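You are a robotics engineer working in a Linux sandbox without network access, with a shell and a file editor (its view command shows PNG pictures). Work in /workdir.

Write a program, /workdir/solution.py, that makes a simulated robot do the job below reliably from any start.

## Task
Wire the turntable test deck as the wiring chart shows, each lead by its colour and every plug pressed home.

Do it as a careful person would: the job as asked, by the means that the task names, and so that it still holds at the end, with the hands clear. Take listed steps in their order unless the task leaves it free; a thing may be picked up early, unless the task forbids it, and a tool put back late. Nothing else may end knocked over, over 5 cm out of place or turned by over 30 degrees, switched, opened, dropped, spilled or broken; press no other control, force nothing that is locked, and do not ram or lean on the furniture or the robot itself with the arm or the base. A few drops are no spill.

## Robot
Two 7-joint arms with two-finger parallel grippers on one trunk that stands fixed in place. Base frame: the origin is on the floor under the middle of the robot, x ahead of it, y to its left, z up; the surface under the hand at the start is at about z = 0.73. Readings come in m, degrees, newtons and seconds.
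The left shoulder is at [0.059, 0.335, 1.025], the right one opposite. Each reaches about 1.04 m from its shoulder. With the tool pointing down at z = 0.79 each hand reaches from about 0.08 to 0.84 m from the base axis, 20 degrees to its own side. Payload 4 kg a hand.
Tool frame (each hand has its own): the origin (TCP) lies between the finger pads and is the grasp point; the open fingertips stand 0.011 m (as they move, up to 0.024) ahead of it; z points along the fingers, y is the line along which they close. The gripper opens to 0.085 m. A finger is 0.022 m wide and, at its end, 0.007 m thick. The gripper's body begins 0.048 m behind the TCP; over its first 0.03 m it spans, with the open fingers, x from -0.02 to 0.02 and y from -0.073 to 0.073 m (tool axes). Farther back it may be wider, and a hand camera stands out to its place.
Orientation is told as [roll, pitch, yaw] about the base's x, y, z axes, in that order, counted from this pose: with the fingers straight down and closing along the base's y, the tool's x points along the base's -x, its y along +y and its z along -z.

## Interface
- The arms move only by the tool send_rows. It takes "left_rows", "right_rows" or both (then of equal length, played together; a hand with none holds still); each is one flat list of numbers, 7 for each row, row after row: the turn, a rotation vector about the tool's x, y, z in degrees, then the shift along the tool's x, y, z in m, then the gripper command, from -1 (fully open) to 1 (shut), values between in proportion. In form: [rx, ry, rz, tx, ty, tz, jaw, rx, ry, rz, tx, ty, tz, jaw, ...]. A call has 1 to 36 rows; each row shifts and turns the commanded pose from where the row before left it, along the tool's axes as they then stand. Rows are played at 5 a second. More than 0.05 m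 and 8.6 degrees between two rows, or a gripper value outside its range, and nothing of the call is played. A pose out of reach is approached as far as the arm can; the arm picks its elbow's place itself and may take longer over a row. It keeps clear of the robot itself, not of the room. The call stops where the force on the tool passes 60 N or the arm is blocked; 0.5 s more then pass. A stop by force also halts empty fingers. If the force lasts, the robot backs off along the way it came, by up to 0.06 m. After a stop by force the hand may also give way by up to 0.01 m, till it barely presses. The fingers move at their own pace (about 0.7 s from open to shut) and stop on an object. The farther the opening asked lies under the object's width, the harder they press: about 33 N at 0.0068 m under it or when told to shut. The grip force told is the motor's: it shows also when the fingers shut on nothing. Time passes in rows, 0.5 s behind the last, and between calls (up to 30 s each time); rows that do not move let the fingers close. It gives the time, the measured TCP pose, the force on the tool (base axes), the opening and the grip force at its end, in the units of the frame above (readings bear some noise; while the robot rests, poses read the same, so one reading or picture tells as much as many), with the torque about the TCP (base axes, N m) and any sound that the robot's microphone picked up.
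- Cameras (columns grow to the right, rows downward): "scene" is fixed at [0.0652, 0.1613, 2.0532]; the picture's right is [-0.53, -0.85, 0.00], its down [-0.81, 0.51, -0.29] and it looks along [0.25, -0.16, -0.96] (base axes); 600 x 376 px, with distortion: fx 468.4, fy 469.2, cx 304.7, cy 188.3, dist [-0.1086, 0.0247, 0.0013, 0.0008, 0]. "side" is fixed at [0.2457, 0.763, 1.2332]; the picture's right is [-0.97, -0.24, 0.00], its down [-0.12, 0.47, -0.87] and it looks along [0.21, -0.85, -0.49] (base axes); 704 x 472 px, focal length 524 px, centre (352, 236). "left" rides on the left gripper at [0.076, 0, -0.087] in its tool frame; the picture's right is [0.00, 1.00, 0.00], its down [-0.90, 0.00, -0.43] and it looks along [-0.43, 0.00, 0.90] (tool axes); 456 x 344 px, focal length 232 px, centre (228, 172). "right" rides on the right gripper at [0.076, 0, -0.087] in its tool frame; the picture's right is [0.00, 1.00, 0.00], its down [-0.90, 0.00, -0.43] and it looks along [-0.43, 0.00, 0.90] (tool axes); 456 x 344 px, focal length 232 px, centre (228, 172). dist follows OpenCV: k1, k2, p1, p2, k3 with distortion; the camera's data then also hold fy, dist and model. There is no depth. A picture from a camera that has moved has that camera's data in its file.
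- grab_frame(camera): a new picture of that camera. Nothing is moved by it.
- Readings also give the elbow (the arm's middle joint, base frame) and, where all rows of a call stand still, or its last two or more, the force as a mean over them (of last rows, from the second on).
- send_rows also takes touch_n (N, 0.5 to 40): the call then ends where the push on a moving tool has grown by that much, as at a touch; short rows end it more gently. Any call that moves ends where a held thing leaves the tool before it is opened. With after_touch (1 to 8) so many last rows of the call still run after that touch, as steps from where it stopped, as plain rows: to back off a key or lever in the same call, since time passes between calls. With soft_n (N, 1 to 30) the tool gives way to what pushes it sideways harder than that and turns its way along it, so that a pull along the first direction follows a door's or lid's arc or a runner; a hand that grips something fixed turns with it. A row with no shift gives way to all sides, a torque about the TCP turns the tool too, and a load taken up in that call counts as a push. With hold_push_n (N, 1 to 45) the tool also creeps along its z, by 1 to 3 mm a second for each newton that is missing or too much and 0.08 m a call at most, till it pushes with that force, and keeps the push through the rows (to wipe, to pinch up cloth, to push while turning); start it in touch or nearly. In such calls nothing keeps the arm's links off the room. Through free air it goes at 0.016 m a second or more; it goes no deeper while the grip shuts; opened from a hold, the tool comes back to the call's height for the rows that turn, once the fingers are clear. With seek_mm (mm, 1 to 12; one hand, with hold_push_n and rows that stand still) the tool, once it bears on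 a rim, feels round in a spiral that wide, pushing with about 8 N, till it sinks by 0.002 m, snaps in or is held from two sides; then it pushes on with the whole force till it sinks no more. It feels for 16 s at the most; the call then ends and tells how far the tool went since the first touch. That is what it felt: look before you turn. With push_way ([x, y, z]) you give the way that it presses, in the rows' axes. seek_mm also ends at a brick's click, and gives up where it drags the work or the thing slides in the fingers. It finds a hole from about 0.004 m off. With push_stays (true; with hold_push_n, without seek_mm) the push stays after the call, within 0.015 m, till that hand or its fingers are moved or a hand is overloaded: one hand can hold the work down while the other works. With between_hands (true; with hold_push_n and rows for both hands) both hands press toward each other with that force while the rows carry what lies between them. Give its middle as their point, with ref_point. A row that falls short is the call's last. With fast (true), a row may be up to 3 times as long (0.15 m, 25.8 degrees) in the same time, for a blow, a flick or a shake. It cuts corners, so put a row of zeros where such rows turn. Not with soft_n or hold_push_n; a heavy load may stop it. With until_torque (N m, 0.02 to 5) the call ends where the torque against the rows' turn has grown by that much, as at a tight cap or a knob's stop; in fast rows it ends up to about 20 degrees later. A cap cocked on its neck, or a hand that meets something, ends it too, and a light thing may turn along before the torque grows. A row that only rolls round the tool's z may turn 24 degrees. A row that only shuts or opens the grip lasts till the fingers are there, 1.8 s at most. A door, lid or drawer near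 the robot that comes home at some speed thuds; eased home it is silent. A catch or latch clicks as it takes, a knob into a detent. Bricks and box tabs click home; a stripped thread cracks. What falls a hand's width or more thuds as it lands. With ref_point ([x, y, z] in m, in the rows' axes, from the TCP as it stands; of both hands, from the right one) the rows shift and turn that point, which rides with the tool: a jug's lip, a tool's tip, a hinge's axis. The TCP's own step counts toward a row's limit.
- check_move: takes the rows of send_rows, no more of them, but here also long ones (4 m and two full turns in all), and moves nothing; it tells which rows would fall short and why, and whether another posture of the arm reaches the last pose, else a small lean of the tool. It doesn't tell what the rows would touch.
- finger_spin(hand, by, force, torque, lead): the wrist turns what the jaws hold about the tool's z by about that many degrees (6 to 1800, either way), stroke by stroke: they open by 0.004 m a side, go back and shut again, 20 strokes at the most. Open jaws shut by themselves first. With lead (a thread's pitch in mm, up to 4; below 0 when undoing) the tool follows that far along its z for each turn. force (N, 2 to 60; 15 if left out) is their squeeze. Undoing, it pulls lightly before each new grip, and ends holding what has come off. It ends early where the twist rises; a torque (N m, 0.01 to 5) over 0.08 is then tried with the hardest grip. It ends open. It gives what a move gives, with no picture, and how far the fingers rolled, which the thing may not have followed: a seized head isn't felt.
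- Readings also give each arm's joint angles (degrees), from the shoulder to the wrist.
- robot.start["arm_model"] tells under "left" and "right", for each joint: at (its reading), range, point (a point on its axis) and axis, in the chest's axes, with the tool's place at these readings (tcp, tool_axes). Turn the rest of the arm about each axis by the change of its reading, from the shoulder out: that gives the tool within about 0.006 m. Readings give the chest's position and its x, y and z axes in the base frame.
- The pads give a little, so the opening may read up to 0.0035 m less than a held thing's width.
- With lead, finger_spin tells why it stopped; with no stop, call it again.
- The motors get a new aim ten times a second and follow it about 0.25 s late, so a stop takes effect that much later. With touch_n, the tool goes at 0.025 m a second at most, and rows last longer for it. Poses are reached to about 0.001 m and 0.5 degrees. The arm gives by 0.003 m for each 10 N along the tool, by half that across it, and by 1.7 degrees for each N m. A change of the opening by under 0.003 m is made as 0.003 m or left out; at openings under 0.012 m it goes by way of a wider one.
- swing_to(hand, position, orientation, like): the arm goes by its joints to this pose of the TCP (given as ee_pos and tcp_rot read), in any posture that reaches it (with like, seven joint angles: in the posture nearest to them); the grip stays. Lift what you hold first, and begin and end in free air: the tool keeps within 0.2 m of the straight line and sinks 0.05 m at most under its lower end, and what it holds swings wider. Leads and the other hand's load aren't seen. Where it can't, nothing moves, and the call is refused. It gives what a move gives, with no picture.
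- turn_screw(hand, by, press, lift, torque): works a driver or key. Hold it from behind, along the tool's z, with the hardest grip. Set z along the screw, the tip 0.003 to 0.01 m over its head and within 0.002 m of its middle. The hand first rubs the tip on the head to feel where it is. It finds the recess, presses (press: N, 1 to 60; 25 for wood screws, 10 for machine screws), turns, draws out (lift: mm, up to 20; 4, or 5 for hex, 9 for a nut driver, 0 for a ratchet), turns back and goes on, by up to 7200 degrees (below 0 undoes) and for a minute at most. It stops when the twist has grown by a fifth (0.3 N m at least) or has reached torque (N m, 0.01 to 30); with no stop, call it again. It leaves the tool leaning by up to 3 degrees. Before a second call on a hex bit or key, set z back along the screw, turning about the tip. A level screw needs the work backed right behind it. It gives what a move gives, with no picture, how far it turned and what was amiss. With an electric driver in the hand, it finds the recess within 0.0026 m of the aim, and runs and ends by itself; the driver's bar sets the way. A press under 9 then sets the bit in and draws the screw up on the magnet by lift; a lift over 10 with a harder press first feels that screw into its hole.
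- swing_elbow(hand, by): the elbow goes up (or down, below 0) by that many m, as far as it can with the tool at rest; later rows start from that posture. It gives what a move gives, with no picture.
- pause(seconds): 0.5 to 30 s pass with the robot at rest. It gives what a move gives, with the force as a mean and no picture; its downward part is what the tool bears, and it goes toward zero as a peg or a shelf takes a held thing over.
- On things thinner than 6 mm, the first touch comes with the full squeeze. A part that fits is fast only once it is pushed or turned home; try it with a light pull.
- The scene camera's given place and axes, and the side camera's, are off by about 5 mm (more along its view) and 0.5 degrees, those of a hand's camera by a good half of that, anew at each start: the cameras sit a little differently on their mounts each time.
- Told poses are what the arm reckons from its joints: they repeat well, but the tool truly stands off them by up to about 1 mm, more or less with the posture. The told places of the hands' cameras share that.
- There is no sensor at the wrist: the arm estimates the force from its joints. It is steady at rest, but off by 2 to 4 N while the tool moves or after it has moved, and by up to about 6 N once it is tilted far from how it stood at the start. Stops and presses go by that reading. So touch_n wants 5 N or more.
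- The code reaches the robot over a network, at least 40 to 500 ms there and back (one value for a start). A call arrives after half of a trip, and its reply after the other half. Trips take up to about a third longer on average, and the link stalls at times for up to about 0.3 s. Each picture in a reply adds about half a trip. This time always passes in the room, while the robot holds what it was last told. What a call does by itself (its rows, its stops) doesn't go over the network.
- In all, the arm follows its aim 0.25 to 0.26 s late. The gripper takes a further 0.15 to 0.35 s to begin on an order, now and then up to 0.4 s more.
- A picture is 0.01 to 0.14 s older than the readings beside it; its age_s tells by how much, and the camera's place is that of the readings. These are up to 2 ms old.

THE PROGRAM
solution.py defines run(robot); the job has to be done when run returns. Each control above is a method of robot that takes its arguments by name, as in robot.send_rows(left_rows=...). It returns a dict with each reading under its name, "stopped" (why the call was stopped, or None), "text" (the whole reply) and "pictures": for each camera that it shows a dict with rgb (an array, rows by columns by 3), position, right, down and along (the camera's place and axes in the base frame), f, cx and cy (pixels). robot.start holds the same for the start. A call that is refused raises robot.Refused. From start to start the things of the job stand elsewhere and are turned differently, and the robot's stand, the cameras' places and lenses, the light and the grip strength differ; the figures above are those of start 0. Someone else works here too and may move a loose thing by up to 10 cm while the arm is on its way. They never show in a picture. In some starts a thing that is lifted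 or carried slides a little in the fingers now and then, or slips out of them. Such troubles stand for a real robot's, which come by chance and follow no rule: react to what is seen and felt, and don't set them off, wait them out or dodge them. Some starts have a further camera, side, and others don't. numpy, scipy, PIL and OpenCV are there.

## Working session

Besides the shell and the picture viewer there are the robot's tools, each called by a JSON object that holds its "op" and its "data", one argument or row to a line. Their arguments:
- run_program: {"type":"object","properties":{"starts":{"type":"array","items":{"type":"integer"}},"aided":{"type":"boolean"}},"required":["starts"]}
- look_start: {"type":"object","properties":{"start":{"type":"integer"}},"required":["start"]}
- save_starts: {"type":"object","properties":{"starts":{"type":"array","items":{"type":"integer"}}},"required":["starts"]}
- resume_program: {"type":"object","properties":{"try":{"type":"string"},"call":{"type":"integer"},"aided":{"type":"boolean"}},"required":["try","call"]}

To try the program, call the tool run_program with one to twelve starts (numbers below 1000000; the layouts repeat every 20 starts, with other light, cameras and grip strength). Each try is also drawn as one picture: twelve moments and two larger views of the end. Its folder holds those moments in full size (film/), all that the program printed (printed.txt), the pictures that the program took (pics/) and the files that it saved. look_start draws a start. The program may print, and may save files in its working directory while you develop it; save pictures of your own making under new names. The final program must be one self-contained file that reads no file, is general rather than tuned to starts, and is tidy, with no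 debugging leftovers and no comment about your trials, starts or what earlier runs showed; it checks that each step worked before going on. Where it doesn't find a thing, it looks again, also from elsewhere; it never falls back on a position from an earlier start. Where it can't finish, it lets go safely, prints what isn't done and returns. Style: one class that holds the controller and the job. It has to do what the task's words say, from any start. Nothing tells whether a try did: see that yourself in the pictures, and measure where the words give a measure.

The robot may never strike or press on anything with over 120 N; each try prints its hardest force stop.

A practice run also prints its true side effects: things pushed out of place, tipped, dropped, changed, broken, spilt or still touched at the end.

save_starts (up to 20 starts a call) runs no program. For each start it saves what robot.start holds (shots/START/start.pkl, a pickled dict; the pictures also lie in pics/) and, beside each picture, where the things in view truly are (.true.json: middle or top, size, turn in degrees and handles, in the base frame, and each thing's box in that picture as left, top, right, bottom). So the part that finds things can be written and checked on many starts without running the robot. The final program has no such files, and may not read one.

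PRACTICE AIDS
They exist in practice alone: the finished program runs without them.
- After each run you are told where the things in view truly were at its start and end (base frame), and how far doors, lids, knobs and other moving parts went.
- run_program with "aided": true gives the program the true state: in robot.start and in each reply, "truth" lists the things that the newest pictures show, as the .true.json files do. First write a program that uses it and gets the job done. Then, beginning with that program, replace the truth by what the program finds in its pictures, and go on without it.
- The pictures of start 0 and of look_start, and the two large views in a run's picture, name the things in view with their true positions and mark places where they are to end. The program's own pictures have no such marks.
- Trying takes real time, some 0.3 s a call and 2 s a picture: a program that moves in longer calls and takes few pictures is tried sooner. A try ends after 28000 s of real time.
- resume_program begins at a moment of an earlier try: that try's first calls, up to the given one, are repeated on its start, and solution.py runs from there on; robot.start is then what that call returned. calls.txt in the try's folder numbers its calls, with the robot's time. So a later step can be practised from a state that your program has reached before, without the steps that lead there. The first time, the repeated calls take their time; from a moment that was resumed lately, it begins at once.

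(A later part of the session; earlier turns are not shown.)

```bash
cd /workdir && cat dev/core.py dev/aid.py > solution.py && wc -l dev/core.py dev/aid.py && sed -n 1,500p dev/core.py
```

```text
 1452 dev/core.py
   40 dev/aid.py
 1492 total
"""Wires the turntable test deck as its chart shows.

A pose is (x, y, z, pitch, yaw) in metres and degrees; the fingers always close along a level line.
A plug is (x, y, z, dip, yaw) of its body's middle: at dip 0 and yaw 0 its pin points at the robot,
at dip 90 it points down.  The slant of a grip is the angle between the fingers and the plug.
"""
from collections import Counter
from itertools import combinations
from types import SimpleNamespace

import cv2
import numpy as np
from scipy.optimize import least_squares
from scipy.spatial.transform import Rotation

SIDES = {"left": 1, "right": -1}
TOOL_DOWN = np.diag([-1.0, 1.0, -1.0])
CAMERA = np.array([0.076, 0.0, -0.087])
FINGER_HEEL = np.array([-0.011, 0.0, 0.024])
WIDE = 0.085
FREE_ROWS = 198
PARKED = {"left": np.array([0.205, 0.63, 1.0, 0, 76]), "right": np.array([0.205, -0.63, 1.0, 0, -76])}
PARKED_JOINTS = [-113.0, 17.0, -62.0, 105.0, 16.0, 70.0, 150.0]

TABLE = 0.730
TRAVEL = 0.97
DECK_TOP = 0.742
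BENCH_EDGE = 0.245
DECK_HALF = (0.090, 0.1475)
SOCKET_TOP = 0.758
SOCKETS = {"L": (-0.045, 0.115), "N": (-0.045, 0.075), "B": (-0.045, -0.015),
           "A": (-0.045, -0.115), "IN": (0.045, 0.118), "OUT": (0.045, 0.046),
           "COM": (0.0277, -0.035), "NO": (0.0277, -0.075), "NC": (0.0277, -0.115)}
ROUND_PARTS = [(-0.045, -0.065, 0.025, 0.760), (-0.034, -0.065, 0.004, 0.771), (0.045, 0.082, 0.011, 0.766)]
SQUARE_PARTS = [(-0.045, 0.095, 0.010, 0.010, 0.754), (0.070, -0.075, 0.018, 0.008, 0.760)]
CHART_HALF_WIDTH, CHART_DEPTH, CHART_HEIGHT, CHART_RUN = 0.21, 0.193, 0.265, 0.16
CHART_SCALE, CHART_MIDDLE = 1.25, 0.136

COLOURS = ("red", "yellow", "blue", "black")
BODY, SHOULDER, THICK, PIN = 0.026, 0.02525, 0.012, 0.010
TRAIL, TOUCHDOWN, CROSSING = 0.20, 0.29, 0.89
SLANTS = (52, 45, 58, 64, 39)

MAP_CORNER, MAP_CELL, MAP_SHAPE = np.array([0.10, -0.75]), 0.002, (450, 750)


class Trouble(Exception):
    """A step did not work; the job looks again and goes on from what it sees."""


class DeckWiring:
    def __init__(self, robot):
        self.robot = robot
        self.reading = robot.start
        self.arms = {hand: self.arm_model(hand) for hand in SIDES}
        self.aim, self.pose = {}, {}
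        for hand in SIDES:
            self.resume(hand, 0.0)
        self.jaw = dict.fromkeys(SIDES, -1.0)
        self.mount = {hand: np.zeros(6) for hand in SIDES}
        self.deck = self.chart = None
        self.wiring = {}
        self.seated = {}
        self.lying = {}
        self.cords = {}
        self.things = np.zeros(MAP_SHAPE, bool)
        self.tried = Counter()
        self.load = None
        self.popped = False
        self.parked = dict.fromkeys(SIDES, np.radians(PARKED_JOINTS))
        self.cells = np.moveaxis(np.indices(MAP_SHAPE), 0, -1) * MAP_CELL + MAP_CORNER
        self.hull = self.hand_hull()
        self.plug_model = self.plug_hull()
        self.bench, self.bench_colour = None, {}

    # ---- geometry

    @staticmethod
    def turn(pose):
        """The tool's axes at a pose."""
        cp, cy = np.cos(np.radians(pose[3:5]))
        sp, sy = np.sin(np.radians(pose[3:5]))
        return np.array([[-cy * cp, -sy, -cy * sp], [-sy * cp, cy, -sy * sp], [sp, 0.0, -cp]])

    @staticmethod
    def placed(frame, points):
        """Points given in a level frame (x, y, yaw in radians), in the base frame."""
        c, s = np.cos(frame[2]), np.sin(frame[2])
        return np.asarray(points) @ np.array([[c, s, 0], [-s, c, 0], [0, 0, 1]]) + [frame[0], frame[1], 0]

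    @staticmethod
    def raised(pose, by):
        return pose + np.array([0, 0, by, 0, 0])

    @staticmethod
    def wrapped(angle):
        return (angle + 180) % 360 - 180

    @staticmethod
    def steps(start, ways, stride, swing):
        """The poses along straight legs through the given ones."""
        poses = []
        for way in ways:
            leg = way - start
            count = int(np.ceil(max(np.linalg.norm(leg[:3]) / stride, np.hypot(*leg[3:]) / swing, 1e-6)))
            poses += [start + leg * (i + 1) / count for i in range(count)]
            start = way
        return poses

    def socket(self, name):
        return self.placed(self.deck, [*SOCKETS[name], SOCKET_TOP])

    def over_deck(self, point):
        local = self.placed((0, 0, -self.deck[2]), point - [self.deck[0], self.deck[1], 0])
        return bool(np.all(np.abs(local[:2]) < DECK_HALF))

    def pointing(self, plug):
        return self.turn(plug * [1, 1, 1, -1, 1])[:, 0]

    @staticmethod
    def nominal_hold(slant):
        """Where a plug's middle sits in the tool: the fingers end short of its front and underside."""
        s, c = np.sin(np.radians(slant)), np.cos(np.radians(slant))
        middle = FINGER_HEEL + 0.005 * np.array([c, 0, -s]) + (0.022 * s + 0.0025 - BODY / 2) * np.array([s, 0, c])
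        return SimpleNamespace(slant=slant, middle=middle)

    def holding(self, plug, hold):
        """The tool's pose that puts a held plug at the given place."""
        pose = np.array([0, 0, 0, 90 - hold.slant - plug[3], plug[4]])
        pose[:3] = plug[:3] - self.turn(pose) @ hold.middle
        return pose

    def upright(self, name, yaw, lift=0.0):
        """A plug standing in a socket, or that far over its seat."""
        return np.array([*(self.socket(name) + [0, 0, BODY / 2 + lift]), 90, yaw])

    # ---- room and clearance

    @staticmethod
    def hand_hull():
        """Points on one finger (from its inner face), and on the rest of the hand."""
        def block(x, y, z, pitch):
            axes = [np.linspace(a, b, int(np.ceil(abs(b - a) / pitch)) + 1) for a, b in (x, y, z)]
            grid = np.stack(np.meshgrid(*axes, indexing="ij"), -1)
            skin = np.ones(grid.shape[:3], bool)
            skin[1:-1, 1:-1, 1:-1] = False
            return grid[skin] / 1000

        def tube(radius, first, last):
            angle, z = np.meshgrid(np.radians(np.arange(0, 360, 20)), np.arange(first, last - 1, -15))
            return np.stack([radius * np.cos(angle), radius * np.sin(angle), z], -1).reshape(-1, 3) / 1000

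        finger = np.vstack([block((-11, 11), (0, 7), (-14, 24), 4), block((-8, 8), (7, 15), (-14, 16), 5),
                            block((-14, 14), (0, 33), (-30, -12), 7)])
        body = np.vstack([block((-20, 20), (-70, 70), (-78, -48), 10), block((-57, -33), (-19, 19), (-108, -82), 8),
                          block((66, 96), (-15, 15), (-113, -84), 8), block((37, 78), (-47, 47), (-152, -127), 12),
                          tube(38, -78, -255), tube(55, -260, -365)])
        return finger, body

    @staticmethod
    def plug_hull():
        """The corners of a plug's body and cone, with x towards its pin."""
        body = [(x * BODY / 2, y * THICK / 2, z * THICK / 2) for x in (-1, 1) for y in (-1, 1) for z in (-1, 1)]
        cone = [(x, radius * np.cos(angle), radius * np.sin(angle)) for x, radius in ((-0.012, 0.004), (-0.026, 0.002))
                for angle in np.radians(range(0, 360, 45))]
        return np.array(body), np.array(cone)

    def map_bench(self):
        """Keeps a grid of points where the bench top is bare."""
        bare = (self.height_map().wide < TABLE + 0.001) & (self.cells[..., 0] > self.deck[0] - BENCH_EDGE + 0.01)
        points = self.cells[::6, ::6][bare[::6, ::6]]
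        self.bench = np.c_[points, np.full(len(points), TABLE)]

    def height_map(self, but=None):
        """Heights of all that is rigid, without the lying plug that is to be taken."""
        heights = np.where(self.things, TABLE + 0.03, TABLE).astype(np.float32)

        def local(frame):
            c, s = np.cos(frame[2]), np.sin(frame[2])
            offset = self.cells - frame[:2]
            return offset @ [c, s], offset @ [-s, c]

        def rise(where, top):
            np.maximum(heights, np.where(where, top, 0), out=heights)

        if self.deck is not None:
            x, y = local(self.deck)
            sockets = [(*at, 0.010, 0.010, SOCKET_TOP) for at in SOCKETS.values()]
            for px, py, hx, hy, top in [(0, 0, *DECK_HALF, DECK_TOP)] + SQUARE_PARTS + sockets:
                rise((abs(x - px) < hx + 0.002) & (abs(y - py) < hy + 0.002), top)
            for px, py, radius, top in ROUND_PARTS:
                rise(np.hypot(x - px, y - py) < radius + 0.002, top)
            for name in self.seated:
                for radius, top in ((0.010, SOCKET_TOP + BODY), (0.005, SOCKET_TOP + BODY + 0.016)):
                    rise(np.hypot(x - SOCKETS[name][0], y - SOCKETS[name][1]) < radius, top)
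        if self.chart is not None:
            x, y = local(self.chart)
            rise((x > -0.015) & (x < CHART_DEPTH + 0.015) & (abs(y) < CHART_HALF_WIDTH + 0.015),
                 TABLE + np.minimum((x + 0.02) / CHART_RUN, 1.04) * CHART_HEIGHT)
        for plugs in self.lying.values():
            for plug in plugs:
                if but is None or np.linalg.norm(plug[:3] - but[:3]) > 0.010:
                    x, y = local([plug[0], plug[1], np.radians(plug[4])])
                    rise((abs(x) < 0.020) & (abs(y) < 0.0075), plug[2] + THICK / 2)
        return SimpleNamespace(near=heights, wide=cv2.dilate(heights, np.ones((5, 5), np.uint8)))

    @staticmethod
    def cell_values(grid, points):
        index = np.rint((points[..., :2] - MAP_CORNER) / MAP_CELL).astype(int)
        return grid[np.clip(index[..., 0], 0, MAP_SHAPE[0] - 1), np.clip(index[..., 1], 0, MAP_SHAPE[1] - 1)]

    def hand_points(self, pose, gap):
        finger = self.hull[0] + [0, gap / 2, 0]
        axes = self.turn(pose)
        return np.vstack([finger, finger * [1, -1, 1]]) @ axes.T + pose[:3], self.hull[1] @ axes.T + pose[:3]

    def is_clear(self, room, pose, gap):
        fingers, body = self.hand_points(pose, gap)
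        return bool(np.min(fingers[:, 2] - self.cell_values(room.near, fingers)) > -0.0005
                    and np.min(body[:, 2] - self.cell_values(room.wide, body)) > 0.004)

    def brushing(self, pose, gap):
        """How much of the hand is among the cords that rise from the seated plugs."""
        points = np.vstack(self.hand_points(pose, gap))
        cost = 0.0
        for name in self.seated:
            offset = points - self.socket(name)
            cost += np.sum(np.exp(-(np.hypot(offset[:, 0], offset[:, 1]) / 0.025) ** 2) * (offset[:, 2] < 0.10))
        return cost / 40

    # ---- arm model

    def arm_model(self, hand):
        start = self.robot.start
        model = start["arm_model"][hand]
        chest, origin = np.array(start["chest axes"]).T, np.array(start["chest position"])
        axes = np.array(model["axis"]) @ chest.T
        return SimpleNamespace(zero=np.radians(model["at"]), points=np.array(model["point"]) @ chest.T + origin,
                               axes=axes / np.linalg.norm(axes, axis=1, keepdims=True),
                               tcp=chest @ model["tcp"] + origin, tool=chest @ np.array(model["tool_axes"]).T,
                               limits=np.radians(model["range"]).T + np.radians([[2], [-2]]))

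    def joints(self, hand):
        return np.radians(self.reading[f"{hand}_joint angles"])

    def chain(self, hand, joints):
        """The tool's place and axes, and the joints' places and axes."""
        arm = self.arms[hand]
        turn, shift = np.eye(3), np.zeros(3)
        points, axes = np.empty((7, 3)), np.empty((7, 3))
        for i, angle in enumerate(joints - arm.zero):
            points[i], axes[i] = turn @ arm.points[i] + shift, turn @ arm.axes[i]
            turn = turn @ cv2.Rodrigues(arm.axes[i] * angle)[0]
            shift = points[i] - turn @ arm.points[i]
        return turn @ arm.tcp + shift, turn @ arm.tool, points, axes

    def rehearse(self, hand, joints, start, ways, room, gap):
        """Follows a path with the arm's model; gives the last joint angles and the strain, or None."""
        low, high = self.arms[hand].limits
        strain = 0.0
        for pose in self.steps(start, ways, 0.04, 10):
            if not self.is_clear(room, pose, gap):
                return None
            wanted = self.turn(pose)
            for _ in range(6):
                tcp, tool, points, axes = self.chain(hand, joints)
                miss = np.r_[pose[:3] - tcp, cv2.Rodrigues(wanted @ tool.T)[0].ravel()]
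                if np.abs(miss).max() < 0.002:
                    break
                jacobian = np.vstack([np.cross(axes, tcp - points).T, axes.T])
                free = np.ones(7)
                for _ in range(2):
                    usable = jacobian * free
                    change = usable.T @ np.linalg.solve(usable @ usable.T + 1e-5 * np.eye(6), miss)
                    free[((joints >= high) & (change > 0)) | ((joints <= low) & (change < 0))] = 0
                joints = np.clip(joints + change / max(1, np.abs(change).max() / 0.4), low, high)
            else:
                return None
            elbow = points[3]
            forearm = np.linspace(elbow, points[5], 8)
            from_mast = min(np.hypot(*point[:2]) for point in forearm)
            from_other = min(np.hypot(*(point - PARKED[hand][:3] * [1, -1, 1])[:2]) for point in (tcp, points[5]))
            above = np.min(forearm[:, 2] - self.cell_values(room.wide, forearm))
            if elbow[2] < 1.08 or from_mast < 0.11 or from_other < 0.2 or above < 0.08:
                return None
            margin = np.degrees(np.minimum(joints - low, high - joints).min())
            strain = max(strain, max(0, 1 - margin / 8) + max(0, 1.2 - elbow[2]) * 10 + max(0, 0.17 - from_mast) * 20
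                         + max(0, 1 - abs(np.degrees(joints[5])) / 15) + max(0, 1 - np.degrees(joints[3]) / 30) * 3)
        return joints, strain

    # ---- motion

    def measured(self, hand):
        turn = Rotation.from_euler("xyz", self.reading[f"{hand}_tcp_rot"], degrees=True).as_matrix()
        return np.array(self.reading[f"{hand}_ee_pos"]), turn @ TOOL_DOWN

    def resume(self, hand, near_yaw):
        """Takes the measured pose as the commanded one."""
        place, axes = self.aim[hand] = self.measured(hand)
        yaw = np.degrees(np.arctan2(-axes[0, 1], axes[1, 1]))
        self.pose[hand] = np.array([*place, np.degrees(np.arctan2(axes[2, 0], -axes[2, 2])),
                                    near_yaw + self.wrapped(yaw - near_yaw)])

    def send(self, hand, rows, **options):
        self.reading = self.robot.send_rows(**{f"{hand}_rows": [float(v) for row in rows for v in row]}, **options)
        self.popped |= self.heard("pop")
        if self.reading.get("heard"): self.note("heard", self.reading["heard"])
        if "out of reach" in self.reading["text"]: self.note("outofreach", [l for l in self.reading["text"].split("\n") if "out of reach" in l])
        if self.reading["stopped"] or "out of reach" in self.reading["text"]:
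            self.resume(hand, self.pose[hand][4])
        return not self.reading["stopped"]

    def heard(self, sound):
        return sound in str(self.reading.get("heard"))

    def rows_through(self, aim, poses, jaw):
        rows = []
        for pose in poses:
            axes = self.turn(pose)
            rows.append([*np.degrees(cv2.Rodrigues(aim[1].T @ axes)[0].ravel()), *aim[1].T @ (pose[:3] - aim[0]), jaw])
            aim = pose[:3], axes
        return rows

    def move(self, hand, *ways, stride=0.04, swing=7.5, **options):
        """Goes through the poses; tells whether it got to the last one without a stop."""
        poses = self.steps(self.pose[hand], ways, stride, swing) + [ways[-1]]
        level = self.turn(self.pose[hand])
        roll = np.degrees(cv2.Rodrigues(self.aim[hand][1].T @ level)[0].ravel())
        count = int(np.linalg.norm(roll) > 1) * int(np.ceil(np.linalg.norm(roll) / 8))
        rows = [[*roll / count, 0, 0, 0, self.jaw[hand]] for _ in range(count)]
        if rows:
            self.aim[hand] = self.aim[hand][0], level
        while poses:
            part, poses = poses[:36 - len(rows)], poses[36 - len(rows):]
            rows += self.rows_through(self.aim[hand], part, self.jaw[hand])
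            self.aim[hand], self.pose[hand] = (part[-1][:3], self.turn(part[-1])), part[-1]
            if not self.send(hand, rows, **options):
                return False
            rows = []
        if np.linalg.norm(self.reading[f"{hand}_wrist_force"]) < 7:
            self.resume(hand, ways[-1][4])
        return True

    def go(self, hand, *ways, slack=0.02, **options):
        """A move that has to arrive."""
        if not self.move(hand, *ways, **options):
            raise Trouble(f"the {hand} hand was stopped: {self.reading['stopped']}")
        place, axes = self.measured(hand)
        if np.linalg.norm(place - ways[-1][:3]) > slack or np.abs(axes - self.turn(ways[-1])).max() > 0.06:
            self.note("short", np.round(ways[-1], 3), np.round((place - ways[-1][:3]) * 1000, 1), self.reading[f"{hand}_wrist_force"], self.reading[f"{hand}_joint angles"])
            raise Trouble(f"the {hand} hand fell short")

    def in_reach(self, hand, ways):
        """Asks the robot whether it would follow a path from where the hand is."""
        paths = (self.steps(self.pose[hand], ways, swing / 80, swing) for swing in (20, 30, 45, 90, 360))
        rows = self.rows_through(self.aim[hand], next(path for path in paths if len(path) <= 36), self.jaw[hand])
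        try:
            reply = self.robot.check_move(**{f"{hand}_rows": [float(v) for row in rows for v in row]})
        except self.robot.Refused as refusal:
            self.note("check refused", refusal)
            return False
        return "fall short" not in reply["text"]

    def set_jaw(self, hand, gap):
        self.jaw[hand] = 1 - 2 * gap / WIDE
        self.send(hand, [[0] * 6 + [self.jaw[hand]]] * 3)
        return self.reading[f"{hand}_finger_gap"]

    @staticmethod
    def gateway(parked, pose):
        """The pose between a parking place and the deck by which the wrist keeps its distance from the shoulder."""
        return np.array([0.44, 0.32 * np.sign(parked[1]), 0.94, *(parked[3:] + pose[3:]) / 2])

    def overhead(self, start, goal):
        """A way from one pose to another over all that stands on the deck."""
        if np.linalg.norm(goal[:2] - start[:2]) < 0.03 and abs(goal[4] - start[4]) < 15:
            return [goal]
        level = max(0.90, min(start[2], goal[2]))
        first = self.gateway(start, goal) if abs(start[1]) > 0.6 else self.raised(start, max(0, level - start[2]))
        return [first, self.raised(goal, max(0, level - goal[2])), goal]

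    def swing(self, hand, pose, joints):
        """Goes to a pose in free air by the joints, into the posture nearest to the given one."""
        try:
            self.reading = self.robot.swing_to(hand=hand, position=[float(v) for v in pose[:3]],
                                               orientation=[0, float(pose[3]), float(self.wrapped(pose[4]))],
                                               like=[float(angle) for angle in np.degrees(joints)])
        except self.robot.Refused as refusal:
            self.note("swing refused", hand, refusal)
            return False
        self.resume(hand, pose[4])
        return not self.reading["stopped"]

    def is_at(self, hand, pose):
        return bool(np.all(np.abs(self.pose[hand] - pose) < [0.02, 0.02, 0.02, 3, 3]))

    def lift(self, hand):
        """Takes a hand up over all cords; where that strains the arm, the fingers turn downwards on the way."""
        x, y, z, pitch, yaw = self.pose[hand]
        if z < TRAVEL - 0.03:
            ends = [np.array([x, y, TRAVEL, pitch * share, yaw]) for share in (0.6, 1, 0.3, 0)]
            self.move(hand, next((end for end in ends if self.in_reach(hand, [end])), ends[-1]))
        if self.reading[f"{hand}_elbow"][2] < 1.1:
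            self.note("elbow up", self.reading[f"{hand}_elbow"])
            self.reading = self.robot.swing_elbow(hand=hand, by=0.2)

    def park(self, hand):
        """Lifts a hand to its side of the bench and gives the arm its usual posture back."""
        parked = PARKED[hand]
        if self.is_at(hand, parked):
            return
        self.lift(hand)
        self.jaw[hand] = -1.0
        between = self.raised(self.gateway(parked, self.pose[hand]), 0.04)
        if self.in_reach(hand, [between, parked]):
            self.move(hand, between, parked)
        usual = np.radians(PARKED_JOINTS)
        elbow = np.linalg.norm(self.chain(hand, usual)[2][3] - self.reading[f"{hand}_elbow"])
        if elbow > 0.07 or np.abs(self.joints(hand) - usual)[3:].max() > 0.5 or not self.is_at(hand, parked):
            self.note("swing", hand, round(elbow, 3))
            if not self.swing(hand, parked, usual):
                self.move(hand, between)
                self.swing(hand, parked, usual)
            self.move(hand, parked)
        self.parked[hand] = self.joints(hand)

    def take_turn(self, hand):
        for other in SIDES:
            if other != hand:
                self.park(other)

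    def visit(self, hand, pose):
        """Takes a picture from a pose, if the hand can get there."""
        self.take_turn(hand)
        ways = self.overhead(self.pose[hand], pose)
        if not self.rehearse(hand, self.joints(hand), self.pose[hand], ways, self.height_map(), WIDE):
            return []
        if not self.in_reach(hand, ways):
            return []
        if not self.move(hand, *ways):
            raise Trouble(f"the {hand} hand was stopped: {self.reading['stopped']}")
        return [self.look(hand)]

    # ---- pictures

    def look(self, hand):
        picture = self.robot.grab_frame(camera=hand)["pictures"][hand]
        u, _, v = np.linalg.svd(np.array([picture["right"], picture["down"], picture["along"]]).T)
        return SimpleNamespace(hand=hand, rgb=np.asarray(picture["rgb"], np.float32), axes=u @ v,
                               place=np.array(picture["position"]), f=picture["f"], tints=None,
                               centre=np.array([picture["cx"], picture["cy"]]) - 0.5,
                               gap=self.reading[f"{hand}_finger_gap"])

    @staticmethod
    def unhidden(view):
        """1 for the pixels that the fingers leave free, else 0."""
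        rows, columns = np.indices(view.rgb.shape[:2])
        between = abs(columns - view.centre[0]) < view.f * (view.gap / 2 - 0.002) / 0.135
        return ((rows < FREE_ROWS) | (between & (rows < 300))).astype(np.float32)

    def viewpoint(self, target, pitch, yaw, distance):
        """The pose that shows a point in the part of the picture that the fingers leave free."""
        pose = np.array([0, 0, 0, pitch, yaw], float)
        pose[:3] = target - self.turn(pose) @ (CAMERA + distance * np.array([-0.2, 0, 0.98]))
        return pose

    def project(self, view, points, mount=None):
        mount = self.mount[view.hand] if mount is None else mount
        seen = ((points - view.place) @ view.axes - mount[:3]) @ cv2.Rodrigues(mount[3:])[0]
        return seen[..., :2] / np.maximum(seen[..., 2:], 0.01) * view.f + view.centre

    @staticmethod
    def sample(image, pixels, outside=0.0):
        flat = pixels.astype(np.float32).reshape(-1, pixels.shape[-2], 2)
        return cv2.remap(image, flat, None, cv2.INTER_LINEAR, borderValue=outside).reshape(pixels.shape[:-1])

    def best_frame(self, evidence, xs, ys, yaws):
        """The level frame in which a thing's marks (view, image, points, weights) fit best."""
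        grid = np.stack(np.meshgrid(xs, ys, [0.0], indexing="ij"), -1).reshape(-1, 1, 3)
        best, frame = -np.inf, None
        for yaw in np.radians(yaws):
            score = sum(self.sample(image, self.project(view, grid + self.placed((0, 0, yaw), points))) @ weights
                        for view, image, points, weights in evidence)
            score = cv2.GaussianBlur(score.reshape(len(xs), len(ys)), (0, 0), 1.0).ravel()
            if score.max() > best:
                best, frame = score.max(), np.array([*grid[score.argmax(), 0, :2], yaw])
        return frame, best

    # ---- the deck

    def find_deck(self, views):
        points, weights = [], []
        for offset, weight in ((-0.006, 1), (0.006, -1)):
            a, b = DECK_HALF[0] + offset, DECK_HALF[1] + offset
            for t in np.linspace(-0.9, 0.9, 8):
                points += [(x, y, DECK_TOP) for x, y in ((a, t * b), (-a, t * b), (t * a, b), (t * a, -b))]
                weights += [weight / 128] * 4
        inside = [(a * DECK_HALF[0], b * DECK_HALF[1], DECK_TOP)
                  for a in np.linspace(-0.8, 0.8, 5) for b in np.linspace(-0.85, 0.85, 6)]
        points, weights = points + inside, weights + [0.5 / len(inside)] * len(inside)
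```

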